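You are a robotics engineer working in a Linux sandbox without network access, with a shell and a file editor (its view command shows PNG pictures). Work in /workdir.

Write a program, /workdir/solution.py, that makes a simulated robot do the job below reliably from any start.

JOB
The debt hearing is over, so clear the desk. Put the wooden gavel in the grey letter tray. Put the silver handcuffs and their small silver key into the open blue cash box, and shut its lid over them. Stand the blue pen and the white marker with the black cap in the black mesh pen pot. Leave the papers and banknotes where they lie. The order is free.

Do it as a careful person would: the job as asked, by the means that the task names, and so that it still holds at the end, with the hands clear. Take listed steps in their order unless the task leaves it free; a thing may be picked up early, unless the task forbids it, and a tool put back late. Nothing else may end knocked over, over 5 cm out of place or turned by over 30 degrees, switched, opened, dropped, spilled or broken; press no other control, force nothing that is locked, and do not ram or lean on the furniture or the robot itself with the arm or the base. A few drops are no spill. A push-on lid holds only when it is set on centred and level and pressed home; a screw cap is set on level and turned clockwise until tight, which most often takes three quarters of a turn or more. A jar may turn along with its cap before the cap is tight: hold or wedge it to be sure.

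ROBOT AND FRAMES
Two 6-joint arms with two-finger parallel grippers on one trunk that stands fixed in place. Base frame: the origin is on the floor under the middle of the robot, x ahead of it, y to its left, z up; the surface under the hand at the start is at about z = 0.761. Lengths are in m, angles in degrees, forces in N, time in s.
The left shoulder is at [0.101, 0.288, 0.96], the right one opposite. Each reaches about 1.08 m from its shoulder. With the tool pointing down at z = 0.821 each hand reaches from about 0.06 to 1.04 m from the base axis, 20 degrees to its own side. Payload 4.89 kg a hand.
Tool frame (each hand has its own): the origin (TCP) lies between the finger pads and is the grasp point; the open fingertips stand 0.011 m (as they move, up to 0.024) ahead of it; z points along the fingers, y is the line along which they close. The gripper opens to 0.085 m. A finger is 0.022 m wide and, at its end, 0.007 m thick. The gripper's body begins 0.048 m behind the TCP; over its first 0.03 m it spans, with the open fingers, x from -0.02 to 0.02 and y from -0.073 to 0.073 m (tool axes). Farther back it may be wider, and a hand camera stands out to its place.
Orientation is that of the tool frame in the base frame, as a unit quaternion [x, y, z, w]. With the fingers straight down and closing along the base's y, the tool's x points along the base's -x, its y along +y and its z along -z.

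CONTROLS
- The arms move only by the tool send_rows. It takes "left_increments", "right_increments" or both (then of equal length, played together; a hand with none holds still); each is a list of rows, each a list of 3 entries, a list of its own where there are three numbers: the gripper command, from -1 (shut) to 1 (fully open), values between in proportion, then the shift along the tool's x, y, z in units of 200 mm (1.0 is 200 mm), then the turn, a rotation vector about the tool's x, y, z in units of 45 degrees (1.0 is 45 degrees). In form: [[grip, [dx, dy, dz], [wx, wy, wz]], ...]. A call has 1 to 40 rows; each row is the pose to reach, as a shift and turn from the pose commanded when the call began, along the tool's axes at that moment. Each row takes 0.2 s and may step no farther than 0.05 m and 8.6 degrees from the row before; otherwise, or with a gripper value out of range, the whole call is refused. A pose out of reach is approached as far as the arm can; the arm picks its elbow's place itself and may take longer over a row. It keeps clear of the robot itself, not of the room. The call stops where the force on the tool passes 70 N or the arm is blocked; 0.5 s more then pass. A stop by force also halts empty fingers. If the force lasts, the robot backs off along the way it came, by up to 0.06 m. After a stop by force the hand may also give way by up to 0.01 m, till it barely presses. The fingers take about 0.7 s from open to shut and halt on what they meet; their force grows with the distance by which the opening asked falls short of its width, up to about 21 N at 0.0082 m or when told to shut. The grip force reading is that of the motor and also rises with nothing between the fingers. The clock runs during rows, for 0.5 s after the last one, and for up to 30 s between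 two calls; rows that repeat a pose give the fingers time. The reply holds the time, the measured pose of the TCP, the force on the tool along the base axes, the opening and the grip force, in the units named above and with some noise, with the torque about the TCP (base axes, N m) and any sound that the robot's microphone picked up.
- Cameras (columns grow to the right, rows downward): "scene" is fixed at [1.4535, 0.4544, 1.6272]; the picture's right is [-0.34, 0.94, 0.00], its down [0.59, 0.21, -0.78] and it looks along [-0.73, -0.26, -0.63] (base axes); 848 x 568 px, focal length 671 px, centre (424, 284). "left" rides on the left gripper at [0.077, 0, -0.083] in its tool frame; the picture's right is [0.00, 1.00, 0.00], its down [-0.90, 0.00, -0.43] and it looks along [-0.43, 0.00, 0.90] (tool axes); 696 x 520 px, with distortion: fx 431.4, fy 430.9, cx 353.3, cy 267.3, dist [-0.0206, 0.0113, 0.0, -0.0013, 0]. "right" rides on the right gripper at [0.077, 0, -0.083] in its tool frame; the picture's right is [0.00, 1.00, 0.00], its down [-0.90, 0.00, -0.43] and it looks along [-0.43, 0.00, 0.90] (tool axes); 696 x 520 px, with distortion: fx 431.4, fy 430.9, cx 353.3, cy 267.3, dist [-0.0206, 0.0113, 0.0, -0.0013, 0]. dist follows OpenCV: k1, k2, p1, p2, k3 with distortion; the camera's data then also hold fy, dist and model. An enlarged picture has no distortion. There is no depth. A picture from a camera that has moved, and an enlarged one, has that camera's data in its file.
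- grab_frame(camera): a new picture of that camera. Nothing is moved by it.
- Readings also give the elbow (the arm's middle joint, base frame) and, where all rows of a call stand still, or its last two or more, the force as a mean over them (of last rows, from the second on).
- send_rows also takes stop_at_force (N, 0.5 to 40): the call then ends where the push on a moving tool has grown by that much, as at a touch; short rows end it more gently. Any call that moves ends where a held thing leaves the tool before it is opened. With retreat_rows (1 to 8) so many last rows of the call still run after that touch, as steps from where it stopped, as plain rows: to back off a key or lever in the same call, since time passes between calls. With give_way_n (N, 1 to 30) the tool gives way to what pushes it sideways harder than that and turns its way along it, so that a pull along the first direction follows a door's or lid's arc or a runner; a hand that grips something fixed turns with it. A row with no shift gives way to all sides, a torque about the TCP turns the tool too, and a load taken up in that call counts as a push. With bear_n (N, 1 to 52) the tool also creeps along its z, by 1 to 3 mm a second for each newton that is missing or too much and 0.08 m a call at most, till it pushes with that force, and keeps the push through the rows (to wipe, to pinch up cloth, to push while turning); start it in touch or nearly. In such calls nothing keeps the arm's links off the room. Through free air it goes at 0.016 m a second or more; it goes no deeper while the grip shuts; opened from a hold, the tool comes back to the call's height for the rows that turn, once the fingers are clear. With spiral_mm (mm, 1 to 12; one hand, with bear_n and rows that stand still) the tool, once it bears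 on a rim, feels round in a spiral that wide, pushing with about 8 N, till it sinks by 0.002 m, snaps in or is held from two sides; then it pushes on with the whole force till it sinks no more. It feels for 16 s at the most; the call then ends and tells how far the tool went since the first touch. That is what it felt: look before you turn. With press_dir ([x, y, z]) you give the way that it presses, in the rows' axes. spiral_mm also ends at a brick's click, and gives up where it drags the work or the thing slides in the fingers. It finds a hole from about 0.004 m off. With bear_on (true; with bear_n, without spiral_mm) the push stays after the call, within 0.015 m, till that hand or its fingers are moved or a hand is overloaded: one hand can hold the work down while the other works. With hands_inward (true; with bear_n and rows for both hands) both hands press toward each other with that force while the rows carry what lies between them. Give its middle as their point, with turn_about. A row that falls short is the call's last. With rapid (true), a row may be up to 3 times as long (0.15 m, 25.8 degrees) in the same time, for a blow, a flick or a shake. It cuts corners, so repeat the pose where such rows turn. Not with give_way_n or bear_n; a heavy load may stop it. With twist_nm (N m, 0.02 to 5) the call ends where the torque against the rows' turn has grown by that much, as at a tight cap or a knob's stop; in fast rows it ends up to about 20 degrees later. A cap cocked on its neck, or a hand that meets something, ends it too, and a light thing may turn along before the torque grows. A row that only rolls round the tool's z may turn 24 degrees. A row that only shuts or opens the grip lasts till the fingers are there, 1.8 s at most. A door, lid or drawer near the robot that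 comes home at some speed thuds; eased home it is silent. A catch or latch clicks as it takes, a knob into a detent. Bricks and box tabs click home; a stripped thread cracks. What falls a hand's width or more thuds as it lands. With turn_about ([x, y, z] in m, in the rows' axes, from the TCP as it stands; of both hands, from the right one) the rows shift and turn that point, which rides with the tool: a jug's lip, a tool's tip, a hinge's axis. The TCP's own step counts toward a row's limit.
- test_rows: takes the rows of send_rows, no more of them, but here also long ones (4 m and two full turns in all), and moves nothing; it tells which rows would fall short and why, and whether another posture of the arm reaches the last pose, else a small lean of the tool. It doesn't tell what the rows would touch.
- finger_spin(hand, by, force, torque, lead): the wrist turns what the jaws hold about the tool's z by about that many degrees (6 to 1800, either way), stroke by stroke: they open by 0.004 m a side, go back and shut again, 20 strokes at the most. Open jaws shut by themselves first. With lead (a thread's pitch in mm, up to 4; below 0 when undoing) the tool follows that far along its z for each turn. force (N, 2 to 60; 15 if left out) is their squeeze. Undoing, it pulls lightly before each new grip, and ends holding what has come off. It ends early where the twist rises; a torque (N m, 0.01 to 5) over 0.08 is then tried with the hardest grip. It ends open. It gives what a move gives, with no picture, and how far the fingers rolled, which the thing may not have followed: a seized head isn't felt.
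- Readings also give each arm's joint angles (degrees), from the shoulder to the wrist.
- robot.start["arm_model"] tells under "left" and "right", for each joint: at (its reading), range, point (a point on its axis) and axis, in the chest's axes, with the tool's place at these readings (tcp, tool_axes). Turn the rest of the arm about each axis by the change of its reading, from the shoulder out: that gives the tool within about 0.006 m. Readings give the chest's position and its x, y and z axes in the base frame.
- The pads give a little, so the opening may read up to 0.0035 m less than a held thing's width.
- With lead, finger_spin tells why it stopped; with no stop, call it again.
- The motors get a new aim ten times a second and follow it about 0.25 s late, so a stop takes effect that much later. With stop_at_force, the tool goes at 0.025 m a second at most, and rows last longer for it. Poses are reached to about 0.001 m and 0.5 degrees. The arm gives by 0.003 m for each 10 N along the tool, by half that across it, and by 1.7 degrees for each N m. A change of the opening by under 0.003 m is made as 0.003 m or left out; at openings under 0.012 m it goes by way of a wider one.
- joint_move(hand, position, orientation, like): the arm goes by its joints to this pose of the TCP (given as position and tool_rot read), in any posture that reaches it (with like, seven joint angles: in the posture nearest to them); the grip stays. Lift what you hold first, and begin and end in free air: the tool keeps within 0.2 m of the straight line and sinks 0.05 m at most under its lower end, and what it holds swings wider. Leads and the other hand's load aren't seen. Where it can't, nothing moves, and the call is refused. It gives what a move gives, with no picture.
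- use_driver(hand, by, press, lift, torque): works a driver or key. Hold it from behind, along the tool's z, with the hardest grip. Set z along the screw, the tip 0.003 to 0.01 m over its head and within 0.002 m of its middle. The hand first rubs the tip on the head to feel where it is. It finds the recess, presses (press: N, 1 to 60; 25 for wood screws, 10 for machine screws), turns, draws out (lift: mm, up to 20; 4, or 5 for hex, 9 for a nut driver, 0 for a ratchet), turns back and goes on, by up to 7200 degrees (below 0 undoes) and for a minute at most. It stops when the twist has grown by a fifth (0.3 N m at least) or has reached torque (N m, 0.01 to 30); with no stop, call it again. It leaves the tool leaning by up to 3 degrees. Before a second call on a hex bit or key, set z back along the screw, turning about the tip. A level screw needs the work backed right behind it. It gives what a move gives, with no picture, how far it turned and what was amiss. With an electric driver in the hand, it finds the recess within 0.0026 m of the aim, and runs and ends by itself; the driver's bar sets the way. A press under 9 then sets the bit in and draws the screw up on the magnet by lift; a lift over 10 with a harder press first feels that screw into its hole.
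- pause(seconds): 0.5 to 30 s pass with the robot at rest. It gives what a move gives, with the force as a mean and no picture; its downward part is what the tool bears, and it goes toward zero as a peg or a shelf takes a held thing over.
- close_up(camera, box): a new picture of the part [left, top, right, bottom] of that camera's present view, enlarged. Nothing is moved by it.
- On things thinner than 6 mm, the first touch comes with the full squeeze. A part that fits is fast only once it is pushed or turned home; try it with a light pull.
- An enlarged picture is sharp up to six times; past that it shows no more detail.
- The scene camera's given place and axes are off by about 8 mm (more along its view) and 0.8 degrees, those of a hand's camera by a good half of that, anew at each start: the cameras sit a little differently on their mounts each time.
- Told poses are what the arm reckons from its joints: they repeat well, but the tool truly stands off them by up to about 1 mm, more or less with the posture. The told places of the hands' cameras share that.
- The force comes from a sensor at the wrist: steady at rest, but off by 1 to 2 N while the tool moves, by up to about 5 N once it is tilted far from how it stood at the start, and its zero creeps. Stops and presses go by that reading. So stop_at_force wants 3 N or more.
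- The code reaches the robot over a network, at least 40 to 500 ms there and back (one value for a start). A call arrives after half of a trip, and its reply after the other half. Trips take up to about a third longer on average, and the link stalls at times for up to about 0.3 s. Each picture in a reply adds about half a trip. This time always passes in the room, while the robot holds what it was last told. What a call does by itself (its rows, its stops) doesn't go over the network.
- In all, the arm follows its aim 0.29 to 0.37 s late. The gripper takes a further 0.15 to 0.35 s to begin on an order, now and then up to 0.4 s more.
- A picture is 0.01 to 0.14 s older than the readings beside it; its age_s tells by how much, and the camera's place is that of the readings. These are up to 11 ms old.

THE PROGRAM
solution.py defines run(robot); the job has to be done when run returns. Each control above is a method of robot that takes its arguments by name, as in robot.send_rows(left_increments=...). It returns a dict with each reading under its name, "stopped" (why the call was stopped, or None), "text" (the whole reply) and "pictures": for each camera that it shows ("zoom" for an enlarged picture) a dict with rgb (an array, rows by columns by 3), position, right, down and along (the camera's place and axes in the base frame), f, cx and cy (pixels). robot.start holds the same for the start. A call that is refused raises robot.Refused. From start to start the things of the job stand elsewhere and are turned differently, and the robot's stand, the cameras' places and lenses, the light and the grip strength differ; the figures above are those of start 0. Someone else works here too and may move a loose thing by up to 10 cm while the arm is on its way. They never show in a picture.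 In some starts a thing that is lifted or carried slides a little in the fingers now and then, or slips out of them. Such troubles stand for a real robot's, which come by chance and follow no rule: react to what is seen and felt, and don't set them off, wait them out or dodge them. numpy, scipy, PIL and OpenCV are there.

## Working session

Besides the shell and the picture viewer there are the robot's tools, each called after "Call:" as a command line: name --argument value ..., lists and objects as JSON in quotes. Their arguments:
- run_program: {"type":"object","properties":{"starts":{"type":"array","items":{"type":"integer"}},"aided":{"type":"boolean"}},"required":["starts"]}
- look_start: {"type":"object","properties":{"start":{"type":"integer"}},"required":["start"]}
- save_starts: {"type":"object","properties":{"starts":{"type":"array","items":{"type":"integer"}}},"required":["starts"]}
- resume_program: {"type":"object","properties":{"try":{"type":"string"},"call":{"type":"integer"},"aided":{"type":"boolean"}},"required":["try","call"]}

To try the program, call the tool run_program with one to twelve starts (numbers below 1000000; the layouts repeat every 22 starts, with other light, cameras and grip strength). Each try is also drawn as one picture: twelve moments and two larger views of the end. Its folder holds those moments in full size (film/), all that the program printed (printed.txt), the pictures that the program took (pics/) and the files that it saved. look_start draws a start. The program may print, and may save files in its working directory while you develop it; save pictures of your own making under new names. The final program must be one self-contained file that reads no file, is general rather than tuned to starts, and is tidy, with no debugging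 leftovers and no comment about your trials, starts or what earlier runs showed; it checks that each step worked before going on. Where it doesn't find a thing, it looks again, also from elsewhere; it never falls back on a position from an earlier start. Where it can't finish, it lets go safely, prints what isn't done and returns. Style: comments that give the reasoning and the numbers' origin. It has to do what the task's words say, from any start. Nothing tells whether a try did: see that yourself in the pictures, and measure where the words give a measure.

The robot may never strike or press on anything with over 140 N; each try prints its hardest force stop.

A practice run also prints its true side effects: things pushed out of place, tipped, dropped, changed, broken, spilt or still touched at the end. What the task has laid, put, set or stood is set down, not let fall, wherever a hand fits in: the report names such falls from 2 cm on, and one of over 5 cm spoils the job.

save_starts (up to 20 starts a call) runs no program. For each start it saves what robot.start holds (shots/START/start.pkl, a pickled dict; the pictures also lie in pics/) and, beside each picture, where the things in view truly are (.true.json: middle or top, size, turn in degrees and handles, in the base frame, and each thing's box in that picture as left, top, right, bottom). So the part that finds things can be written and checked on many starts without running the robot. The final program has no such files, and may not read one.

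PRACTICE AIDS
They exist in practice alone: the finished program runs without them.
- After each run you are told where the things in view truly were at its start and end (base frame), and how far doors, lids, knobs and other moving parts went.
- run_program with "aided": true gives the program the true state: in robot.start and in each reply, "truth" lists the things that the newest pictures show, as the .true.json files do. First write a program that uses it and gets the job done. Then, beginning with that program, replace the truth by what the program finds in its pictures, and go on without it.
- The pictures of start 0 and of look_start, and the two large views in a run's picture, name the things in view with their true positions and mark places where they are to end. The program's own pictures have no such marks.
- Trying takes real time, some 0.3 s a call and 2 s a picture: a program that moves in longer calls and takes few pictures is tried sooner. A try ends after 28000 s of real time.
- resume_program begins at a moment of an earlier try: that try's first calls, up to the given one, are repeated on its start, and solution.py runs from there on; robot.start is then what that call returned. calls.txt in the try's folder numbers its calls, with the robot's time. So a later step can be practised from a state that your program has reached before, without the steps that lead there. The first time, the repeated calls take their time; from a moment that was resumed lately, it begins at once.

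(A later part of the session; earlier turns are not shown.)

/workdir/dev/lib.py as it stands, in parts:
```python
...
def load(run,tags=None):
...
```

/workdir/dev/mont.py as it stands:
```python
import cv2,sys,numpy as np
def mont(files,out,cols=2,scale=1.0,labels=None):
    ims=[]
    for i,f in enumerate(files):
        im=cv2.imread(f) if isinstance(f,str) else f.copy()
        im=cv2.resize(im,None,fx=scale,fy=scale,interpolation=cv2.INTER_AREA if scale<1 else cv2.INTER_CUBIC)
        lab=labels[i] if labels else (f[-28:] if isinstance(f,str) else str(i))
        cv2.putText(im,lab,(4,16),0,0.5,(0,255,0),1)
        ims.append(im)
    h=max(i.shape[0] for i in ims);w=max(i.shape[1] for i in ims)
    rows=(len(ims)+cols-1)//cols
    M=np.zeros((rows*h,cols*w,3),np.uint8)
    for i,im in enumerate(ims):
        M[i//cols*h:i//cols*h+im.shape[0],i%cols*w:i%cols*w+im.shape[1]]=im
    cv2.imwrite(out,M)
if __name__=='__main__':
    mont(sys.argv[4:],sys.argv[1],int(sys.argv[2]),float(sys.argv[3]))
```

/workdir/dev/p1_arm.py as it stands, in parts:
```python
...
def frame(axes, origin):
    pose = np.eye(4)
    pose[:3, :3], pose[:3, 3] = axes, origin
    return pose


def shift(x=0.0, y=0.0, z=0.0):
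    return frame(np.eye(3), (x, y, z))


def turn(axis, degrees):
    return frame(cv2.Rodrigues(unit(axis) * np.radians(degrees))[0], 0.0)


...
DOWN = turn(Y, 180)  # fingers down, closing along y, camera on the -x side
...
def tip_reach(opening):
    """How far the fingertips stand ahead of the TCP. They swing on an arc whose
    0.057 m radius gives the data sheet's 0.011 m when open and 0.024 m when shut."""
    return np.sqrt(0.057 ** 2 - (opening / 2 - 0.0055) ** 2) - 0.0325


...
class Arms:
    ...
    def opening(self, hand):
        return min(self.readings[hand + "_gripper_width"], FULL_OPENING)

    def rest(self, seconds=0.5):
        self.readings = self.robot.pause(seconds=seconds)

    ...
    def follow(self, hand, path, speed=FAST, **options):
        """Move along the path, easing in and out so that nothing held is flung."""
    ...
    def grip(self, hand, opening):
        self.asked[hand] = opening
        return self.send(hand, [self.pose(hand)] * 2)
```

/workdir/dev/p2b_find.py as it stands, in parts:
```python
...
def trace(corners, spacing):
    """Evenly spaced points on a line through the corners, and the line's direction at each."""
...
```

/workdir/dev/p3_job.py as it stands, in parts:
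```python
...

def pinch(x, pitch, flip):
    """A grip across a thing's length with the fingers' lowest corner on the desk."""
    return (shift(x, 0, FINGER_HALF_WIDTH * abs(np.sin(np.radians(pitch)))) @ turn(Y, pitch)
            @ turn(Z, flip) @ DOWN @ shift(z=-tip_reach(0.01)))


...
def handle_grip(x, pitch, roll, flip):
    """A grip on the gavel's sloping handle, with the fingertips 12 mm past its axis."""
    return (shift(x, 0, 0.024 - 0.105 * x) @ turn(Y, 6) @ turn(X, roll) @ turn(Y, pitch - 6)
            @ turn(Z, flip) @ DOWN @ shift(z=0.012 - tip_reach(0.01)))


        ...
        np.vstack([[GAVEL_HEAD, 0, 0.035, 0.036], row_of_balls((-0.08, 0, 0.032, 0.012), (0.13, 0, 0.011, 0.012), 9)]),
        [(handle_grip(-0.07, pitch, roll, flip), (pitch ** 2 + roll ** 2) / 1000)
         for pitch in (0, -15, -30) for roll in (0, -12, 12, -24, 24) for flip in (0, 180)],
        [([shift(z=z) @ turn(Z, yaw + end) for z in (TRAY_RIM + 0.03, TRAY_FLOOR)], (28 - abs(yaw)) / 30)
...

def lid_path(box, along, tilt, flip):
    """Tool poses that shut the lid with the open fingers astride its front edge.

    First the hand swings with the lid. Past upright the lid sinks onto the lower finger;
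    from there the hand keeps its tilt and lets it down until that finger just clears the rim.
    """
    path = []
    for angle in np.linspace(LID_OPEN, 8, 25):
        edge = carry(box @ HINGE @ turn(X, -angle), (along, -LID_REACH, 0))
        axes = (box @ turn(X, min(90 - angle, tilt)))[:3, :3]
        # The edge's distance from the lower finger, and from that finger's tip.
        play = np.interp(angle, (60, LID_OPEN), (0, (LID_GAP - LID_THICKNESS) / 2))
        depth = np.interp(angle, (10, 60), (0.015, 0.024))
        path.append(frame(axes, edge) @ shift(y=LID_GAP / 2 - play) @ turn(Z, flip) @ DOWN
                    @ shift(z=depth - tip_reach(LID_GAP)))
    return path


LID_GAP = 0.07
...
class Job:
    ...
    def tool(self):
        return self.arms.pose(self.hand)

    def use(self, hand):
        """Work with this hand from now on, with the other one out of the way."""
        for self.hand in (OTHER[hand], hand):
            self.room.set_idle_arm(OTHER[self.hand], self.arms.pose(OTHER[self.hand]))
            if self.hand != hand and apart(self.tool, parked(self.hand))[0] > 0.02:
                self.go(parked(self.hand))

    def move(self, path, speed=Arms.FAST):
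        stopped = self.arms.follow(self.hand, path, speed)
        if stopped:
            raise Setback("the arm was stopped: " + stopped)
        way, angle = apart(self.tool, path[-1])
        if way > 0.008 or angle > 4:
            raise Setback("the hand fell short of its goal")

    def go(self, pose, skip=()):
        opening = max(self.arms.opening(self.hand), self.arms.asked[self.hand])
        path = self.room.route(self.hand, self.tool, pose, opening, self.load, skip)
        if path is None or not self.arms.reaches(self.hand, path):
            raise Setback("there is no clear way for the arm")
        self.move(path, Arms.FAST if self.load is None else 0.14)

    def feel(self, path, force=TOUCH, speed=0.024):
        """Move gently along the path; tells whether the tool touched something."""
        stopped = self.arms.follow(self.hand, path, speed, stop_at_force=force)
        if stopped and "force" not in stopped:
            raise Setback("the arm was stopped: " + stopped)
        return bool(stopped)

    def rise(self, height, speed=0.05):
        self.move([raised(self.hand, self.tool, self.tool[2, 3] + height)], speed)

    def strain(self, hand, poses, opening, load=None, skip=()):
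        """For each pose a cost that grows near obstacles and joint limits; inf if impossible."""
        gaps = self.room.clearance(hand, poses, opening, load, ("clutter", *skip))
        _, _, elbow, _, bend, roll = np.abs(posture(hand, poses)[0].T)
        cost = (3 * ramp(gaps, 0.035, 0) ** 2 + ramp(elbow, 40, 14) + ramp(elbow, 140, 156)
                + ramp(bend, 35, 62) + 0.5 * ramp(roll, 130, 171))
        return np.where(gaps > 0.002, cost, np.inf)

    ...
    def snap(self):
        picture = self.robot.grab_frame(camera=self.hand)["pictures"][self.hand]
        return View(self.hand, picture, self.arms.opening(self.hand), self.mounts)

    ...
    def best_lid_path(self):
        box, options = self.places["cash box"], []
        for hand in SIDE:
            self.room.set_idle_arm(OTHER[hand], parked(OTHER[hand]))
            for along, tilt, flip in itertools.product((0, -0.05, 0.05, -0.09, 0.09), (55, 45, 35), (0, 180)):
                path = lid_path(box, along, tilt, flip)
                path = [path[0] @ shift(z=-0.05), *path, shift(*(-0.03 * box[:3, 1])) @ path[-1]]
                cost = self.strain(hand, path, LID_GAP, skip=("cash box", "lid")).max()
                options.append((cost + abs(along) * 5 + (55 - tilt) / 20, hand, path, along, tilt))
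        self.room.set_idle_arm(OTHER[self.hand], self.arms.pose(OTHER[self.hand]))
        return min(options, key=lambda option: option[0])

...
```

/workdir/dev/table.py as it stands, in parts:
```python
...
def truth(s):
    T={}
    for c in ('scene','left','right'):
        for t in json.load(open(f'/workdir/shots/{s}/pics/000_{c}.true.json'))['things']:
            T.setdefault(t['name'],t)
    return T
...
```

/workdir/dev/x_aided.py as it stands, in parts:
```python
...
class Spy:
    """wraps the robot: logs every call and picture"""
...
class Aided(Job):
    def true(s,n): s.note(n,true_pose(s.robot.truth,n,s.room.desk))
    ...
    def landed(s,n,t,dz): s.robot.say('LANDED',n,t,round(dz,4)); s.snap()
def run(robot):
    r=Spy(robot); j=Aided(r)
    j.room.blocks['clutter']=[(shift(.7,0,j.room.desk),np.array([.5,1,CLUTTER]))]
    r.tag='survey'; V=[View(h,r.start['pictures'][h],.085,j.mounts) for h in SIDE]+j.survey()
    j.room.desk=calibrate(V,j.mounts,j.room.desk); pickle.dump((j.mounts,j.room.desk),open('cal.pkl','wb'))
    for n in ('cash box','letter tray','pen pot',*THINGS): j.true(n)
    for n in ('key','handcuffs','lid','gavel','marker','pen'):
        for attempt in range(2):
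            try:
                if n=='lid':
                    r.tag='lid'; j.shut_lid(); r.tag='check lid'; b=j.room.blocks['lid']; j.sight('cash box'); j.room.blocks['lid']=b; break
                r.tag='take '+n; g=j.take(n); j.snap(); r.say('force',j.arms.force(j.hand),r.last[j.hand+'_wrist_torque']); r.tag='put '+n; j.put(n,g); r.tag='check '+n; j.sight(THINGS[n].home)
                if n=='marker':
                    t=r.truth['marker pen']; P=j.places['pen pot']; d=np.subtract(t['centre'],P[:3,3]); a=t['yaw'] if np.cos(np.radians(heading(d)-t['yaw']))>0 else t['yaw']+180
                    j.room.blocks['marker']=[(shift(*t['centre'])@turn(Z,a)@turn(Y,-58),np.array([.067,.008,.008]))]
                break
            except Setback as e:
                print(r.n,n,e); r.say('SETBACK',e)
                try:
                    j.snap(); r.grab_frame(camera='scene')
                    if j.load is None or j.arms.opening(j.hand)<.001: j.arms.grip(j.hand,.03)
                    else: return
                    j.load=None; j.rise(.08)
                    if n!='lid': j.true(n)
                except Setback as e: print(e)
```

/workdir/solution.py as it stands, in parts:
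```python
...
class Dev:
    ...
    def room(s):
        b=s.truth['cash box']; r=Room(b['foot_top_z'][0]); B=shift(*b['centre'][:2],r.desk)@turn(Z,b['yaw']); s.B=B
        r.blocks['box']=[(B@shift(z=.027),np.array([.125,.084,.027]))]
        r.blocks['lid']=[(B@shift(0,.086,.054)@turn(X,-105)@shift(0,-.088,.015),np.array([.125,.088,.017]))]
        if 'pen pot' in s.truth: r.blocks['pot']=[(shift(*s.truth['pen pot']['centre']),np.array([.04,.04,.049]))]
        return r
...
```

```bash
cd /workdir/dev && python3 - <<'EOF'
s=open('p3_job.py').read()
s=s.replace('''        [(handle_grip(-0.07, pitch, roll, flip), (pitch ** 2 + roll ** 2) / 1000)
         for pitch in (0, -15, -30) for roll in (0, -12, 12, -24, 24) for flip in (0, 180)],''','''        [(handle_grip(-0.071 if pitch > 0 else -0.034, pitch, roll, flip), (pitch ** 2 + 2 * roll ** 2) / 2000)
         for pitch in (-20, 0, 10, 25, 40) for roll in (0, -14, 14, -28, 28) for flip in (0, 180)],''')
s=s.replace('def lid_path(box, along, tilt, flip):','def lid_path(box, along, tilt, slant, flip):')
s=s.replace('''        path.append(frame(axes, edge) @ shift(y=LID_GAP / 2 - play) @ turn(Z, flip) @ DOWN
                    @ shift(z=depth - tip_reach(LID_GAP)))''','''        path.append(frame(axes, edge) @ shift(0, LID_GAP / 2 - play, -depth) @ pinch(0, slant, flip, LID_GAP))''')
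s=s.replace('def pinch(x, pitch, flip):','def pinch(x, pitch, flip, opening=0.01):').replace('''            @ turn(Z, flip) @ DOWN @ shift(z=-tip_reach(0.01)))''','''            @ turn(Z, flip) @ DOWN @ shift(z=-tip_reach(opening)))''')
s=s.replace('''            for along, tilt, flip in itertools.product((0, -0.05, 0.05, -0.09, 0.09), (55, 45, 35), (0, 180)):
                path = lid_path(box, along, tilt, flip)''','''            for along, tilt, slant, flip in itertools.product((-0.09, -0.04, 0.04, 0.09), (55, 45, 35),
                                                              (0, -20, 20, -40, 40), (0, 180)):
                path = lid_path(box, along, tilt, slant, flip)''')
s=s.replace("options.append((cost + abs(along) * 5 + (55 - tilt) / 20, hand, path, along, tilt))","options.append((cost + abs(along) * 5 + (55 - tilt) / 20 + abs(slant) / 40, hand, path, along, (tilt, slant)))")
open('p3_job.py','w').write(s)
s=open('x_aided.py').read()
open('x_spy.py','w').write(s[:s.index('def run(robot)')])
open('x_aided.py','w').write(s[s.index('def run(robot)'):])
EOF
python3 t_plan.py | tail -22 | cut -c1-110
cat > x5.py <<'EOF'
def run(robot):
    r=Spy(robot); j=Aided(r); j.room.desk=r.truth['cash box']['foot_top_z'][0]; a=j.arms
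    for n in ('cash box','letter tray','pen pot','key'): j.true(n)
    j.use('left'); h='left'
    for x,yaw,pitch,op,lift in [(.012,0,0,.032,.0008),(.012,0,0,.032,.0018),(.012,0,0,.032,.0028),(.012,25,0,.036,.0008),(.012,0,15,.032,.0008),(.012,0,-30,.032,.0008),(0,90,0,.055,.0025),(0,90,25,.055,.0025),(-.006,0,0,.02,.0002),(-.006,0,30,.02,.0002)]:
        j.true('key'); K=j.places['key']@shift(x)@turn(Z,yaw)
        G=[K@pinch(0,pitch,f) for f in (0,180)]; at=G[int(np.argmin(j.strain(h,G,op)))]
        at=shift(*(K[:3,0]*-np.sign(pitch)*.0065))@at
        a.asked[h]=op; j.go(shift(z=.012)@at); j.feel([shift(z=-.01)@at],speed=.008); z0=j.tool[2,3]-at[2,3]
        j.move([shift(z=lift)@j.tool],.02); a.grip(h,0); w=a.opening(h); f=r.last['left_ft_force']; j.rise(.03); j.snap(); t=r.truth['handcuff key']
        print(x,yaw,pitch,lift,'z0 %.4f'%z0,w,a.opening(h),f,round(t['centre'][2]-j.room.desk,3),t['tilt'])
        j.feel([shift(z=-.029)@j.tool],3); a.grip(h,op); j.rise(.05); j.snap()
EOF
cat p1_arm.py p2a_view.py p2b_find.py p3_job.py x_spy.py x5.py > ../solution.py
```

```text
0 key 2.0r1 | hand 0.9l3 | lid 0.5l -0.04/(55, 0) | gave 1.1l19 | mark 3.5l1 | pen 2.5r7 1.3
1 key 0.9l0 | hand 0.4l0 | lid 2.0l -0.04/(55, -40) | gavel FAIL | mark 2.2r2 | pen 1.5r3 1.6
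2 key FAIL | hand 1.4l0 | lid 0.2l -0.04/(55, 0) | gave 0.9l28 | mark 2.2l8 | pen 1.5l8 1.5
3 key 1.3l1 | hand 0.2r0 | lid 0.9l 0.04/(55, 0) | gave 1.8l9 | mark 3.4r1 | pen 1.5r8 1.4
4 key 0.0l1 | hand 0.2l0 | lid 2.3l -0.09/(55, -40) | gave 0.9l18 | mark 2.2l3 | pen 1.5r9 1.7
5 key 2.3r1 | hand 1.2l0 | lid 0.2l -0.04/(55, 0) | gave 0.8l28 | mark 2.2l2 | pen 1.9r7 1.4
6 key 0.7l0 | hand 0.7l0 | lid 1.2l -0.09/(55, -20) | gave 0.8l28 | mark 2.3r2 | pen 1.7r7 1.4
7 key 0.6r1 | hand 1.7l2 | lid 0.2l -0.04/(55, 0) | gave 1.7r39 | mark 2.2l8 | pen 1.7r9 1.4
8 key 0.0r1 | hand 0.2r0 | lid 1.4l 0.04/(35, 0) | gave 0.9r34 | mark 2.8r9 | pen 1.5r2 1.3
9 key 0.0l0 | hand 0.2r0 | lid 0.9r 0.04/(55, 0) | gave 0.6r34 | mark 2.3r9 | pen 1.5r9 1.4
10 key 0.0l1 | hand 0.2l0 | lid 1.3l -0.04/(55, -20) | gave 0.8r35 | mark 2.3l8 | pen 1.5r9 1.6
11 key 0.0r0 | hand 0.5r0 | lid 0.2l -0.04/(55, 0) | gave 1.7l29 | mark 2.6r6 | pen 1.7r6 1.4
12 key 0.0l0 | hand 1.8r9 | lid 2.1l -0.04/(35, 0) | gave 1.6r38 | mark 2.2r2 | pen 1.7r0 1.2
13 key 4.0l3 | hand 1.1l3 | lid 0.4l -0.04/(55, 0) | gavel FAIL | mark 2.2l2 | pen 1.9r1 1.4
14 key 0.6r0 | hand 0.9l3 | lid 0.4l -0.04/(55, 0) | gave 0.8r34 | mark 2.2r8 | pen 1.5r9 1.5
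15 key 2.4r4 | hand 1.5r2 | lid 0.6l 0.04/(55, 0) | gave 0.8r35 | mark 2.3r3 | pen 1.5r3 1.5
16 key 0.1r1 | hand 0.2r0 | lid 0.3l -0.04/(55, 0) | gave 0.3r25 | mark 2.6r0 | pen 1.5r9 1.4
17 key 0.3l0 | hand 0.2l0 | lid 0.6l 0.04/(55, 0) | gave 0.7r35 | mark 2.3l9 | pen 1.5r2 1.4
18 key 1.2l0 | hand 0.9l1 | lid 0.9l 0.04/(55, -20) | gave 0.5r34 | mark 2.2r8 | pen 1.7r6 1.4
19 key 1.5l1 | hand 0.4r0 | lid 1.0l 0.04/(45, 0) | gave 0.7l15 | mark 2.9r9 | pen 2.3r7 1.3
20 key 4.9r3 | hand 0.9l0 | lid 0.3l -0.04/(55, 0) | gave 0.8l29 | mark 3.0r7 | pen 2.1r7 1.2
21 key 0.3l1 | hand 0.2l0 | lid 0.2l 0.04/(55, 0) | gave 1.9l39 | mark 2.2l2 | pen 1.5r9 1.6
```

Call:
run_program --starts '[4]' --aided true

```text
start 4: the program crashed; ended at 16 s after 8 calls; force stops 0; side effects: none; picture: runs/007_start4/film.png
truly, at the start (base frame, m): gavel middle [0.934, -0.02, 0.782], turned -116.0 degrees; tray top [0.361, -0.342, 0.762], turned -25.0 degrees; handcuffs middle [0.827, 0.066, 0.763], turned -93.0 degrees; cash box middle [0.497, 0.507, 0.784], turned -80.0 degrees; handcuff key middle [0.503, 0.083, 0.76], turned -157.0 degrees; cash box lid middle [0.625, 0.53, 0.892], turned to 105.0 degrees (shut 0.0, open 105.0); pen middle [0.695, -0.228, 0.763], turned -4.0 degrees; pen pot middle [0.476, -0.07, 0.807], turned -31.0 degrees; marker pen middle [0.636, -0.343, 0.767], turned -94.0 degrees
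truly, at the end (base frame, m): gavel middle [0.934, -0.02, 0.782], turned -116.0 degrees; tray top [0.361, -0.342, 0.762], turned -25.0 degrees; handcuffs middle [0.827, 0.066, 0.763], turned -93.0 degrees; cash box middle [0.497, 0.507, 0.784], turned -80.0 degrees; handcuff key middle [0.503, 0.083, 0.76], turned -157.0 degrees; cash box lid middle [0.625, 0.53, 0.892], turned to 105.0 degrees (shut 0.0, open 105.0); pen middle [0.695, -0.228, 0.763], turned -4.0 degrees; pen pot middle [0.476, -0.07, 0.807], turned -31.0 degrees; marker pen middle [0.636, -0.343, 0.767], turned -94.0 degrees; chain link middle [0.786, -0.004, 0.762], turned to -2.0 degrees (shut 0.0, open 100.0); chain link middle [0.792, 0.018, 0.762], turned to 2.7 degrees (shut 0.0, open 100.0); chain swivel middle [0.798, 0.032, 0.762], turned to -5.5 degrees (shut 0.0, open 180.0); chain link middle [0.788, -0.027, 0.762], turned to 1.8 degrees (shut 0.0, open 100.0); signed letter middle [0.78, -0.061, 0.758], its own corners [[0.753, 0.065, 0.758], [0.652, -0.044, 0.758], [0.807, -0.186, 0.758], [0.907, -0.077, 0.759]], 100% lying open; chain swivel middle [0.796, -0.04, 0.763], turned to 2.2 degrees (shut 0.0, open 100.0); banknote middle [0.83, 0.142, 0.759], its own corners [[0.815, 0.225, 0.758], [0.782, 0.073, 0.759], [0.846, 0.059, 0.76], [0.879, 0.211, 0.76]], 100% lying open
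truly, parts that move: cash box lid turns from 0 (shut) to 105 (open) degrees: 105 at the start, 105 to 105 on the way, 105 at the end; chain link turns from 0 (shut) to 100 (open) degrees: -2 at the start, -2 to -2 on the way, -2 at the end; chain link turns from 0 (shut) to 100 (open) degrees: 2.7 at the start, 2.7 to 2.7 on the way, 2.7 at the end; chain swivel turns from 0 (shut) to 180 (open) degrees: -5.5 at the start, -5.5 to -5.5 on the way, -5.5 at the end; chain link turns from 0 (shut) to 100 (open) degrees: 1.8 at the start, 1.8 to 1.8 on the way, 1.8 at the end; chain swivel turns from 0 (shut) to 100 (open) degrees: 2.2 at the start, 2.2 to 2.2 on the way, 2.2 at the end
Traceback (most recent call last):
  File "solution.py", line 1128, in run
    j.move([shift(z=lift)@j.tool],.02); a.grip(h,0); w=a.opening(h); f=r.last['left_ft_force']; j.rise(.03); j.snap(); t=r.truth['handcuff key']
                                                                                                ~~~~~~^^^^^
  File "solution.py", line 900, in rise
    self.move([raised(self.hand, self.tool, self.tool[2, 3] + height)], speed)
    ~~~~~~~~~^^^^^^^^^^^^^^^^^^^^^^^^^^^^^^^^^^^^^^^^^^^^^^^^^^^^^^^^^^^^^^^^^
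  File "solution.py", line 880, in move
    raise Setback("the arm was stopped: " + stopped)
<run_path>.Setback: the arm was stopped: stopped in row 3 (left hand): the held thing left the tool; the commanded pose is now the measured one
```

```bash
cd /workdir && cat runs/007_start4/trace.txt; ls runs/007_start4/film runs/005_start21; python3 - <<'EOF'
import pickle,sys
sys.path.insert(0,'dev')
from mont import *
L=pickle.load(open('runs/005_start21/log.pkl','rb'))
print([(i,l['tag']) for i,l in enumerate(L)])
L4=pickle.load(open('runs/004_start21/log.pkl','rb'))
print([(i,l['tag'],l['hand']) for i,l in enumerate(L4)])
EOF
```

```text
2 start r t5 [0.2199, -0.7804, 1.1996] w 0.0851 F [-0.1, 0.4, -0.1]   
4 start l t9 [0.4918, 0.0781, 0.7949] w 0.0319 F [-0.2, -0.1, -0.3]   
5 start l t12 [0.4918, 0.0783, 0.7815] w 0.0319 F [0.2, 0.2, 0.5] 4.0 stopped in row 11 (left hand): the force on the tool changed by as much as was asked; the commanded pose now lies on the row's line, as far along as the tool got 
6 start l t13 [0.4915, 0.0783, 0.7825] w 0.0319 F [0.2, 0.5, 0.2]   
7 start l t14 [0.4918, 0.0783, 0.7853] w 0.0 F [-1.1, 0.9, 7.2]   
8 start l t15 [0.4919, 0.0789, 0.803] w 0.0 F [-0.1, 0.0, -0.4]  stopped in row 3 (left hand): the held thing left the tool; the commanded pose is now the measured one 
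runs/005_start21:
calls.txt
film
film.png
log.pkl
pics
printed.txt
solution.py

runs/007_start4/film:
00_0s.png
01_0s.png
02_5s.png
03_5s.png
04_5s.png
05_5s.png
06_12s.png
07_12s.png
08_12s.png
09_12s.png
10_16s.png
11_16s.png
[(0, 'pre'), (1, 'grip'), (2, 'lift'), (3, 'lift'), (4, 'held'), (5, 'over'), (6, 'lay0.16'), (7, 'lay0.13'), (8, 'lay0.09'), (9, 'lay0.05'), (10, 'lay0.037'), (11, 'laid'), (12, 'laid'), (13, 'key'), (14, 'key laid'), (15, 'lid'), (16, 'lid'), (17, 'lid'), (18, 'lid'), (19, 'lid'), (20, 'lid'), (21, 'lid'), (22, 'lid')]
[(0, 'gripper', 'scene'), (1, 'cuffs', 'left'), (2, 'cuffsz', 'left'), (3, 'cuffs', 'left'), (4, 'cuffsz', 'left'), (5, 'gavel', 'left'), (6, 'gavel', 'scene'), (7, 'lid110', 'scene'), (8, 'lid107', 'scene'), (9, 'lid104', 'scene'), (10, 'lid100', 'scene'), (11, 'lid95', 'scene'), (12, 'lid90', 'scene'), (13, 'lid85', 'scene'), (14, 'lid80', 'scene'), (15, 'lid70', 'scene'), (16, 'lid60', 'scene')]
```

```bash
cd /workdir/dev && cat > x5.py <<'EOF'
def run(robot):
    r=Spy(robot); j=Aided(r); j.room.desk=r.truth['cash box']['foot_top_z'][0]; a=j.arms
    for n in ('cash box','letter tray','pen pot','key'): j.true(n)
    j.use('left'); h='left'; print(r.truth['handcuff key'])
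    for x,yaw,pitch,op,lift,ask in [(.012,0,0,.028,.0005,.014),(.012,0,0,.028,0,.012),(.012,0,0,.028,-.001,.012),(.012,0,0,.028,-.001,0),(.012,25,0,.032,0,.013),(.012,0,-25,.028,0,.013),(0,90,0,.052,.001,.037),(0,90,0,.052,.001,0),(-.006,0,0,.016,0,0),(-.006,0,0,.016,-.001,0),(-.006,0,30,.016,0,0)]:
      try:
        j.true('key'); K=j.places['key']@shift(x)@turn(Z,yaw)
        G=[K@pinch(0,pitch,f) for f in (0,180)]; at=G[int(np.argmin(j.strain(h,G,op)))]
        at=shift(*(K[:3,0]*-np.sign(pitch)*.004))@at
        a.asked[h]=op; j.go(shift(z=.012)@at); j.feel([shift(z=-.01)@at],speed=.008); z0=j.tool[2,3]-at[2,3]
        j.move([shift(z=lift)@j.tool],.02); f0=r.last['left_ft_force'][2]; a.grip(h,ask); w=a.opening(h); f=r.last['left_ft_force'][2]; z1=j.tool[2,3]-at[2,3]; r.close_up(camera=h,box=[233,260,473,440])
        st=a.follow(h,[shift(z=.02)@j.tool],.03); j.snap(); t=r.truth['handcuff key']
        print(x,yaw,pitch,lift,ask,'z %.4f %.4f'%(z0,z1),'w',w,a.opening(h),'f',f0,f,'up',round(t['centre'][2]-j.room.desk,3),t['tilt'],bool(st))
        a.follow(h,[shift(z=-.019)@j.tool],.03); a.grip(h,op); j.rise(.05); j.snap()
      except Setback as e: print(str(e)[:80]); a.grip(h,op); j.rise(.05); j.snap()
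EOF
cat p1_arm.py p2a_view.py p2b_find.py p3_job.py x_spy.py x5.py > ../solution.py
```

```text
(no output)
```

Call:
run_program --starts '[4]' --aided true

```text
start 4: the program ran to its end; ended at 199 s after 140 calls; force stops 0; side effects: cuff key is still touched; picture: runs/008_start4/film.png
truly, at the start (base frame, m): gavel middle [0.934, -0.02, 0.782], turned -116.0 degrees; tray top [0.361, -0.342, 0.762], turned -25.0 degrees; handcuffs middle [0.827, 0.066, 0.763], turned -93.0 degrees; cash box middle [0.497, 0.507, 0.784], turned -80.0 degrees; handcuff key middle [0.503, 0.083, 0.76], turned -157.0 degrees; cash box lid middle [0.625, 0.53, 0.892], turned to 105.0 degrees (shut 0.0, open 105.0); pen middle [0.695, -0.228, 0.763], turned -4.0 degrees; pen pot middle [0.476, -0.07, 0.807], turned -31.0 degrees; marker pen middle [0.636, -0.343, 0.767], turned -94.0 degrees
truly, at the end (base frame, m): gavel middle [0.934, -0.02, 0.782], turned -116.0 degrees; tray top [0.361, -0.342, 0.762], turned -25.0 degrees; handcuffs middle [0.827, 0.066, 0.763], turned -93.0 degrees; cash box middle [0.497, 0.507, 0.784], turned -80.0 degrees; handcuff key middle [0.52, 0.064, 0.821], turned 18.0 degrees; cash box lid middle [0.625, 0.53, 0.892], turned to 105.0 degrees (shut 0.0, open 105.0); pen middle [0.695, -0.228, 0.763], turned -4.0 degrees; pen pot middle [0.476, -0.07, 0.807], turned -31.0 degrees; marker pen middle [0.636, -0.343, 0.767], turned -94.0 degrees; chain link middle [0.786, -0.004, 0.762], turned to -2.0 degrees (shut 0.0, open 100.0); chain link middle [0.792, 0.018, 0.762], turned to 2.7 degrees (shut 0.0, open 100.0); chain link middle [0.788, -0.027, 0.762], turned to 1.8 degrees (shut 0.0, open 100.0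); signed letter middle [0.78, -0.061, 0.758], its own corners [[0.753, 0.065, 0.758], [0.652, -0.044, 0.758], [0.807, -0.186, 0.758], [0.907, -0.077, 0.759]], 100% lying open; right cuff middle [0.832, -0.026, 0.762], turned to -1.0 degrees (shut 0.0, open 180.0); banknote middle [0.83, 0.142, 0.759], its own corners [[0.815, 0.225, 0.758], [0.782, 0.073, 0.759], [0.846, 0.059, 0.76], [0.879, 0.211, 0.76]], 100% lying open; left cuff bow middle [0.845, 0.066, 0.763], turned to 0.0 degrees (shut 0.0, open 110.0)
truly, parts that move: cash box lid turns from 0 (shut) to 105 (open) degrees: 105 at the start, 105 to 105 on the way, 105 at the end; chain link turns from 0 (shut) to 100 (open) degrees: -2 at the start, -2 to -2 on the way, -2 at the end; chain link turns from 0 (shut) to 100 (open) degrees: 2.7 at the start, 2.7 to 2.7 on the way, 2.7 at the end; chain swivel turns from 0 (shut) to 180 (open) degrees: -5.5 at the start, -5.5 to -5.5 on the way, -5.5 at the end; chain link turns from 0 (shut) to 100 (open) degrees: 1.8 at the start, 1.8 to 1.8 on the way, 1.8 at the end; chain swivel turns from 0 (shut) to 100 (open) degrees: 2.2 at the start, 2.2 to 2.2 on the way, 2.2 at the end; right cuff turns from 0 (shut) to 180 (open) degrees: -1 at the start, -1 to -1 on the way, -1 at the end; left cuff bow turns from 0 (shut) to 110 (open) degrees: 0 at the start, 0 to 0 on the way, 0 at the end
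{'name': 'handcuff key', 'centre': [0.503, 0.083, 0.76], 'size': [0.042, 0.018, 0.005], 'yaw': -157.0, 'tilt': 2, 'foot_top_z': [0.757, 0.762]}
0.012 0 0 0.0005 0.014 z -0.0007 0.0029 w 0.014 0.014 f 0.5 0.9 up 0.002 2 False
0.012 0 0 0 0.012 z -0.0006 0.0029 w 0.0109 0.0123 f 0.7 10.5 up 0.002 2 True
the hand fell short of its goal
0.012 0 0 -0.001 0.012 z -0.0007 -0.0003 w 0.016 0.0084 f 2.6 5.1 up 0.002 2 True
the hand fell short of its goal
0.012 0 0 -0.001 0 z -0.0005 0.0000 w 0.016 0.0 f 2.4 5.4 up 0.002 2 True
the hand fell short of its goal
0.012 25 0 0 0.013 z -0.0009 0.0028 w 0.0132 0.0132 f -0.2 -0.2 up 0.002 2 False
0.012 0 -25 0 0.013 z -0.0007 -0.0001 w 0.0132 0.0129 f 0.3 1.7 up 0.002 2 False
0 90 0 0.001 0.037 z -0.0037 -0.0019 w 0.0409 0.0409 f 0.0 2.3 up 0.021 1 False
0 90 0 0.001 0 z -0.0035 0.0023 w 0.0 0.0 f -0.1 12.1 up 0.002 2 True
-0.006 0 0 0 0 z -0.0001 -0.0001 w 0.0036 0.0036 f 0.1 0.2 up 0.022 0 False
-0.006 0 0 -0.001 0 z -0.0002 -0.0004 w 0.0036 0.0036 f 2.4 2.5 up 0.021 0 False
-0.006 0 30 0 0 z 0.0005 0.0008 w 0.0036 0.0036 f 0.4 0.8 up 0.032 27 False
```

```bash
cd /workdir/dev && cat > show.py <<'EOF'
from lib import *
# show.py RUNGLOB "filter expr on l" cols scale [crop l,t,r,b]
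L,z=load(sys.argv[1]); L=[l for i,l in enumerate(L) if eval(sys.argv[2],dict(l,i=i,N=len(L)))]
c=eval(sys.argv[5]) if len(sys.argv)>5 else (0,0,9999,9999)
mont([l['pic']['rgb'][c[1]:c[3],c[0]:c[2],::-1].copy() for l in L],'/workdir/dev/m1.png',int(sys.argv[3]),float(sys.argv[4]),['%d %s %s'%(l['n'],l['hand'][0],l['tag']) for l in L])
EOF
python3 show.py '008*' "(hand=='zoom' and (n<12 or n>75)) or i>=N-2" 4 .55; tail -22 ../runs/008_start4/trace.txt | cut -c1-150
```

```text
123 start   truth handcuff key [0.505, 0.059, 0.779] -162.0 0 
125 start l t176 [0.5118, 0.0607, 0.7827] w 0.0036 F [-0.3, 0.8, -0.1]   
125 start   truth handcuff key [0.505, 0.059, 0.76] -162.0 0 
126 start l t178 [0.5117, 0.0607, 0.7826] w 0.016 F [-0.4, 0.9, 0.0]   
126 start   truth handcuff key [0.507, 0.053, 0.76] -162.0 0 
127 start l t180 [0.5118, 0.0606, 0.8326] w 0.016 F [-0.8, 0.6, -0.8]   
127 start   truth handcuff key [0.507, 0.053, 0.81] -162.0 0 
130 start l t187 [0.5052, 0.0524, 0.7962] w 0.016 F [-1.8, -0.3, 0.3]   
130 start   truth handcuff key [0.52, 0.064, 0.78] 18.0 30 
131 start l t189 [0.5055, 0.052, 0.7852] w 0.016 F [-1.7, -0.3, 0.5] 4.0 stopped in row 10 (left hand): the force on the tool changed by as much as wa
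131 start   truth handcuff key [0.52, 0.064, 0.77] 19.0 27 
132 start l t190 [0.5055, 0.0521, 0.7855] w 0.016 F [-1.9, -0.2, 0.4]   
133 start l t192 [0.5055, 0.0521, 0.7855] w 0.0036 F [-2.2, -0.1, 0.8]   
133 start   truth handcuff key [0.522, 0.058, 0.77] 18.0 27 
135 start l t194 [0.505, 0.0525, 0.8056] w 0.0036 F [-2.0, -0.6, -0.1]   
135 start   truth handcuff key [0.521, 0.058, 0.79] 18.0 27 
137 start l t195 [0.5051, 0.0524, 0.7867] w 0.0036 F [-1.7, -0.4, 0.3]   
137 start   truth handcuff key [0.521, 0.058, 0.771] 18.0 27 
138 start l t197 [0.5051, 0.0524, 0.7867] w 0.016 F [-1.4, -0.5, 0.2]   
138 start   truth handcuff key [0.519, 0.064, 0.771] 18.0 27 
139 start l t199 [0.5052, 0.0524, 0.8369] w 0.016 F [-1.5, -0.5, -0.3]   
139 start   truth handcuff key [0.52, 0.064, 0.821] 18.0 27 
```

View /workdir/dev/m1.png

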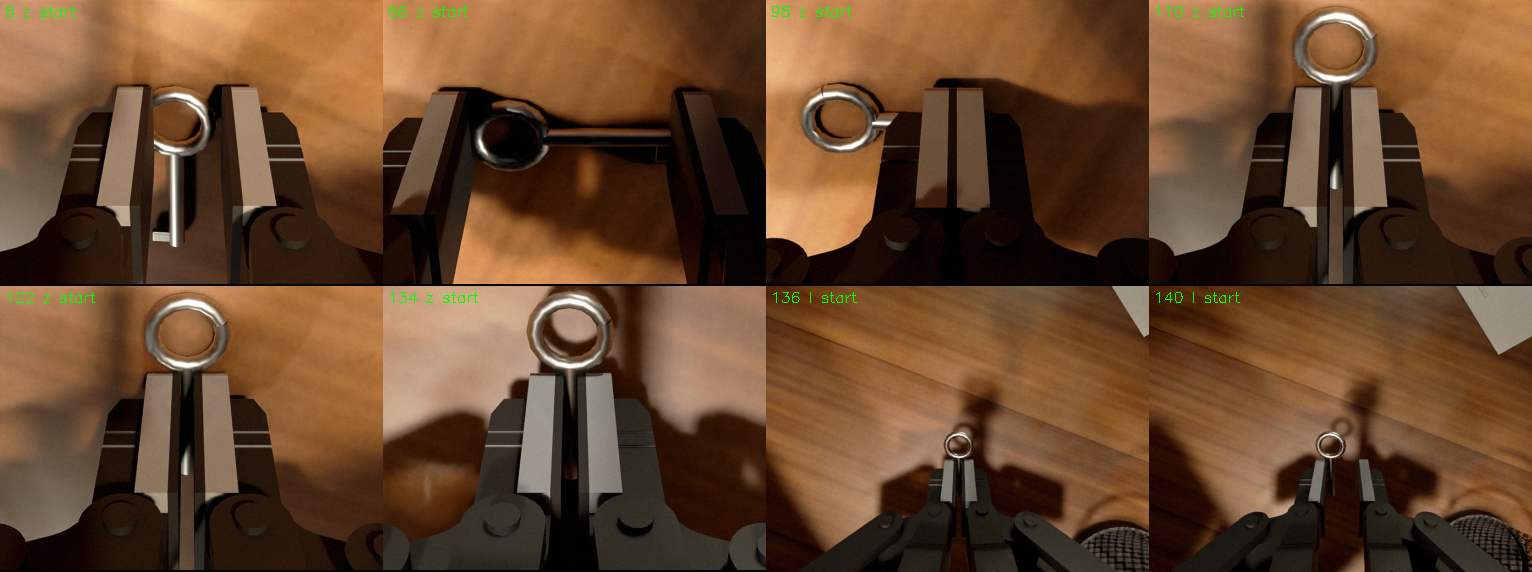

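```bash
cd /workdir/dev
cat > x5.py <<'EOF'
def run(robot):
    r=Spy(robot); j=Aided(r); j.room.desk=r.truth['cash box']['foot_top_z'][0]; a=j.arms
    for n in ('cash box','letter tray','pen pot','key'): j.true(n)
    j.use('left'); h='left'
    # pitch<0: the tip's edge rises toward +x (ring), pitch>0: toward the bit
    for x,yaw,pitch,op,lift,ask in [(0,0,14,.016,0,0),(0,0,14,.016,-.001,0),(0,0,14,.016,.0006,0),(-.002,0,22,.016,0,0),(-.002,0,22,.016,-.001,0),(-.004,0,35,.016,0,0),(-.004,0,35,.016,-.001,0),(-.012,0,-16,.016,0,0),(-.012,0,-16,.016,-.001,0),(-.01,0,-30,.016,-.0005,0),(0,6,14,.016,-.0005,0),(0,90,0,.05,.001,.038),(0,90,0,.05,.0005,.039),(0,90,0,.05,.0015,.038)]:
      try:
        j.true('key'); K=j.places['key']@shift(x)@turn(Z,yaw)
        G=[K@pinch(0,pitch,f) for f in (0,180)]; at=G[int(np.argmin(j.strain(h,G,op)))]
        a.asked[h]=op; j.go(shift(z=.012)@at); j.feel([shift(z=-.01)@at],speed=.008); z0=j.tool[2,3]-at[2,3]
        j.move([shift(z=lift)@j.tool],.02); f0=r.last['left_ft_force'][2]; a.grip(h,ask); w=a.opening(h); f=r.last['left_ft_force'][2]; z1=j.tool[2,3]-at[2,3]
        st=a.follow(h,[shift(z=.02)@j.tool],.03); a.rest(8); r.close_up(camera=h,box=[233,260,473,440]); t=r.truth['handcuff key']; w2=a.opening(h)
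        a.follow(h,[shift(z=.001+z1)@at],.03); a.grip(h,op); j.rise(.05); j.snap()
        print(x,yaw,pitch,lift,ask,'z %.1f %.1f'%(z0*1e3,z1*1e3),'w',w,w2,'f',f0,f,'up',round(t['centre'][2]-j.room.desk,3),t['tilt'],'STUCK' if r.truth['handcuff key']['centre'][2]>j.room.desk+.01 else '')
      except Setback as e: print(str(e)[:80]); a.grip(h,op); j.rise(.05); j.snap()
EOF
cat p1_arm.py p2a_view.py p2b_find.py p3_job.py x_spy.py x5.py > ../solution.py
```

```text
(no output)
```

Call:
run_program --starts '[4,12]' --aided true

```text
start 4: the program ran to its end; ended at 272 s after 146 calls; force stops 0; side effects: none; picture: runs/009_start4/film.png
truly, at the start (base frame, m): gavel middle [0.934, -0.02, 0.782], turned -116.0 degrees; tray top [0.361, -0.342, 0.762], turned -25.0 degrees; handcuffs middle [0.827, 0.066, 0.763], turned -93.0 degrees; cash box middle [0.497, 0.507, 0.784], turned -80.0 degrees; handcuff key middle [0.503, 0.083, 0.76], turned -157.0 degrees; cash box lid middle [0.625, 0.53, 0.892], turned to 105.0 degrees (shut 0.0, open 105.0); pen middle [0.695, -0.228, 0.763], turned -4.0 degrees; pen pot middle [0.476, -0.07, 0.807], turned -31.0 degrees; marker pen middle [0.636, -0.343, 0.767], turned -94.0 degrees
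truly, at the end (base frame, m): gavel middle [0.934, -0.02, 0.782], turned -116.0 degrees; tray top [0.361, -0.342, 0.762], turned -25.0 degrees; handcuffs middle [0.827, 0.066, 0.763], turned -93.0 degrees; cash box middle [0.497, 0.507, 0.784], turned -80.0 degrees; handcuff key middle [0.5, 0.074, 0.76], turned -138.0 degrees; cash box lid middle [0.625, 0.53, 0.892], turned to 105.0 degrees (shut 0.0, open 105.0); pen middle [0.695, -0.228, 0.763], turned -4.0 degrees; pen pot middle [0.476, -0.07, 0.807], turned -31.0 degrees; marker pen middle [0.636, -0.343, 0.767], turned -94.0 degrees; chain link middle [0.786, -0.004, 0.762], turned to -2.0 degrees (shut 0.0, open 100.0); chain link middle [0.792, 0.018, 0.762], turned to 2.7 degrees (shut 0.0, open 100.0); chain link middle [0.788, -0.027, 0.762], turned to 1.8 degrees (shut 0.0, open 100.0); signed letter middle [0.78, -0.061, 0.758], its own corners [[0.753, 0.065, 0.758], [0.652, -0.044, 0.758], [0.807, -0.186, 0.758], [0.907, -0.077, 0.759]], 100% lying open; banknote middle [0.83, 0.142, 0.759], its own corners [[0.815, 0.225, 0.758], [0.782, 0.073, 0.759], [0.846, 0.059, 0.76], [0.879, 0.211, 0.76]], 100% lying open; left cuff bow middle [0.845, 0.066, 0.763], turned to 0.0 degrees (shut 0.0, open 110.0); right cuff middle [0.832, -0.026, 0.762], turned to -1.0 degrees (shut 0.0, open 180.0)
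truly, parts that move: cash box lid turns from 0 (shut) to 105 (open) degrees: 105 at the start, 105 to 105 on the way, 105 at the end; chain link turns from 0 (shut) to 100 (open) degrees: 2.7 at the start, 2.7 to 2.7 on the way, 2.7 at the end; chain link turns from 0 (shut) to 100 (open) degrees: -2 at the start, -2 to -2 on the way, -2 at the end; chain swivel turns from 0 (shut) to 180 (open) degrees: -5.5 at the start, -5.5 to -5.5 on the way, -5.5 at the end; chain link turns from 0 (shut) to 100 (open) degrees: 1.8 at the start, 1.8 to 1.8 on the way, 1.8 at the end; chain swivel turns from 0 (shut) to 100 (open) degrees: 2.2 at the start, 2.2 to 2.2 on the way, 2.2 at the end; left release lever slides from 0 (shut) to 3 (open) mm: -0 at the start, -0 to -0 on the way, -0 at the end; left cuff bow turns from 0 (shut) to 110 (open) degrees: 0 at the start, 0 to 0 on the way, 0 at the end
0 0 14 0 0 z -0.2 1.4 w 0.0 0.0 f 0.5 4.3 up 0.002 2 
0 0 14 -0.001 0 z -0.1 2.1 w 0.0 0.0 f 3.5 8.6 up 0.002 2 
0 0 14 0.0006 0 z -0.1 1.6 w 0.0 0.0 f 0.5 3.4 up 0.002 2 
-0.002 0 22 0 0 z -0.1 -0.0 w 0.016 0.016 f 0.7 0.4 up 0.022 0 
-0.002 0 22 -0.001 0 z -0.0 -0.0 w 0.016 0.016 f 3.2 3.2 up 0.021 2 
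-0.004 0 35 0 0 z -0.2 -0.2 w 0.0036 0.0036 f 0.7 0.7 up 0.022 1 
-0.004 0 35 -0.001 0 z 0.0 -0.2 w 0.0036 0.0036 f 3.1 3.1 up 0.02 3 
there is no clear way for the arm
there is no clear way for the arm
there is no clear way for the arm
0 6 14 -0.0005 0 z -0.2 2.4 w 0.0 0.0 f 0.4 1.0 up 0.002 2 
0 90 0 0.001 0.038 z -3.7 1.2 w 0.0384 0.0375 f -0.2 2.1 up 0.002 2 
0 90 0 0.0005 0.039 z -3.6 -1.9 w 0.0409 0.0409 f 0.1 2.7 up 0.021 2 
0 90 0 0.0015 0.038 z -3.5 -1.8 w 0.0409 0.0409 f -0.2 0.1 up 0.021 2

start 12: the program ran to its end; ended at 349 s after 170 calls; force stops 1, the hardest at 70 N; side effects: none; picture: runs/009_start12/film.png
truly, at the start (base frame, m): gavel middle [0.996, -0.125, 0.781], turned -114.0 degrees; tray top [0.483, -0.586, 0.761], turned 144.0 degrees; handcuffs middle [0.886, -0.043, 0.762], turned -91.0 degrees; cash box middle [0.566, 0.367, 0.784], turned -105.0 degrees; handcuff key middle [0.524, 0.102, 0.759], turned -28.0 degrees; cash box lid middle [0.691, 0.333, 0.891], turned to 105.0 degrees (shut 0.0, open 105.0); pen middle [0.793, -0.459, 0.762], turned -18.0 degrees; pen pot middle [0.575, -0.164, 0.806], turned -89.0 degrees; marker pen middle [0.87, -0.325, 0.766], turned 3.0 degrees
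truly, at the end (base frame, m): gavel middle [0.996, -0.125, 0.781], turned -114.0 degrees; tray top [0.483, -0.586, 0.761], turned 144.0 degrees; handcuffs middle [0.886, -0.043, 0.762], turned -91.0 degrees; cash box middle [0.566, 0.367, 0.784], turned -105.0 degrees; handcuff key middle [0.542, 0.107, 0.759], turned 39.0 degrees; cash box lid middle [0.691, 0.333, 0.891], turned to 105.0 degrees (shut 0.0, open 105.0); pen middle [0.793, -0.459, 0.762], turned -18.0 degrees; pen pot middle [0.575, -0.164, 0.806], turned -89.0 degrees; marker pen middle [0.87, -0.325, 0.766], turned 3.0 degrees; highlighter middle [0.822, 0.206, 0.766], turned -16.0 degrees; banknote middle [0.886, 0.033, 0.759], its own corners [[0.866, 0.115, 0.758], [0.84, -0.038, 0.759], [0.905, -0.05, 0.76], [0.931, 0.104, 0.76]], 100% lying open; banknote middle [0.897, 0.037, 0.759], its own corners [[0.888, 0.121, 0.758], [0.843, -0.029, 0.759], [0.906, -0.047, 0.76], [0.951, 0.102, 0.759]], 100% lying open; banknote middle [0.901, 0.043, 0.76], its own corners [[0.903, 0.128, 0.758], [0.838, -0.013, 0.758], [0.898, -0.041, 0.76], [0.963, 0.1, 0.758]], 100% lying open; banknote middle [0.9, 0.028, 0.759], its own corners [[0.875, 0.109, 0.758], [0.859, -0.046, 0.758], [0.925, -0.053, 0.759], [0.94, 0.103, 0.76]], 100% lying open; chain link middle [0.852, -0.093, 0.761], turned to 2.7 degrees (shut 0.0, open 100.0); chain link middle [0.847, -0.115, 0.761], turned to -2.0 degrees (shut 0.0, open 100.0)
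truly, parts that move: cash box lid turns from 0 (shut) to 105 (open) degrees: 105 at the start, 105 to 105 on the way, 105 at the end; chain link turns from 0 (shut) to 100 (open) degrees: 2.7 at the start, 2.7 to 2.7 on the way, 2.7 at the end; chain link turns from 0 (shut) to 100 (open) degrees: -2 at the start, -2 to -2 on the way, -2 at the end; chain link turns from 0 (shut) to 100 (open) degrees: 2.7 at the start, 2.7 to 2.7 on the way, 2.7 at the end; chain swivel turns from 0 (shut) to 180 (open) degrees: -5.5 at the start, -5.5 to -5.5 on the way, -5.5 at the end
0 0 14 0 0 z 0.4 3.1 w 0.0 0.0 f 0.6 1.9 up 0.002 2 
0 0 14 -0.001 0 z 0.4 0.4 w 0.016 0.016 f 3.3 3.1 up 0.021 0 
0 0 14 0.0006 0 z 0.4 3.1 w 0.0 0.0 f 0.5 1.2 up 0.002 2 
-0.002 0 22 0 0 z 0.5 0.5 w 0.016 0.016 f 1.3 1.3 up 0.022 1 
-0.002 0 22 -0.001 0 z 0.5 0.4 w 0.016 0.016 f 4.0 6.7 up 0.021 1 
-0.004 0 35 0 0 z 0.4 0.5 w 0.0036 0.0036 f 1.6 1.5 up 0.022 0 
-0.004 0 35 -0.001 0 z 0.5 0.4 w 0.0036 0.0036 f 4.2 5.1 up 0.021 0 
-0.012 0 -16 0 0 z 0.3 1.5 w 0.0 0.0 f 0.3 3.0 up 0.002 2 
-0.012 0 -16 -0.001 0 z 0.5 -0.1 w 0.0 0.0 f 2.5 2.1 up 0.002 2 
-0.01 0 -30 -0.0005 0 z 0.3 0.3 w 0.0076 0.0076 f -0.8 2.1 up 0.021 1 
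0 6 14 -0.0005 0 z 3.0 2.6 w 0.0 0.0 f 1.6 2.1 up 0.002 2 
0 90 0 0.001 0.038 z -3.0 -1.7 w 0.0408 0.0408 f 0.7 2.9 up 0.021 2 
0 90 0 0.0005 0.039 z -2.9 -1.6 w 0.0412 0.0412 f 0.7 3.3 up 0.021 2 
0 90 0 0.0015 0.038 z -2.9 -1.4 w 0.0408 0.0408 f 0.8 0.5 up 0.022 1
```

```bash
cd /workdir/dev && grep -n -B3 -A2 "70 N\|passed\|blocked" ../runs/009_start12/trace.txt | cut -c1-260 | head -20; python3 show.py '009_start12' "hand=='zoom'" 7 .32
```

```text
88-100 start l t202 [0.5152, 0.1066, 0.7957] w 0.016 F [0.1, 0.5, -0.3]   
89-101 start l t205 [0.5161, 0.106, 0.7841] w 0.016 F [0.5, 0.2, 0.2] 4.0 stopped in row 10 (left hand): the force on the tool changed by as much as was asked; the commanded pose now lies on the row's line, as far along as the tool got 
90-102 start l t206 [0.5161, 0.106, 0.7841] w 0.016 F [0.3, 0.7, 2.5]   
91:103 start l t208 [0.5153, 0.1059, 0.7835] w 0.0 F [-0.6, 0.8, 2.1]  stopped in row 2 (left hand): the force on the tool passed its limit at 70 N (the readings are from after the stop); the commanded pose is now the measured one 
92-103 start   truth handcuff key [0.539, 0.11, 0.76] 30.0 10 
93-104 start l t210 [0.515, 0.1058, 0.8039] w 0.0 F [0.1, 0.2, -0.7]   
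```

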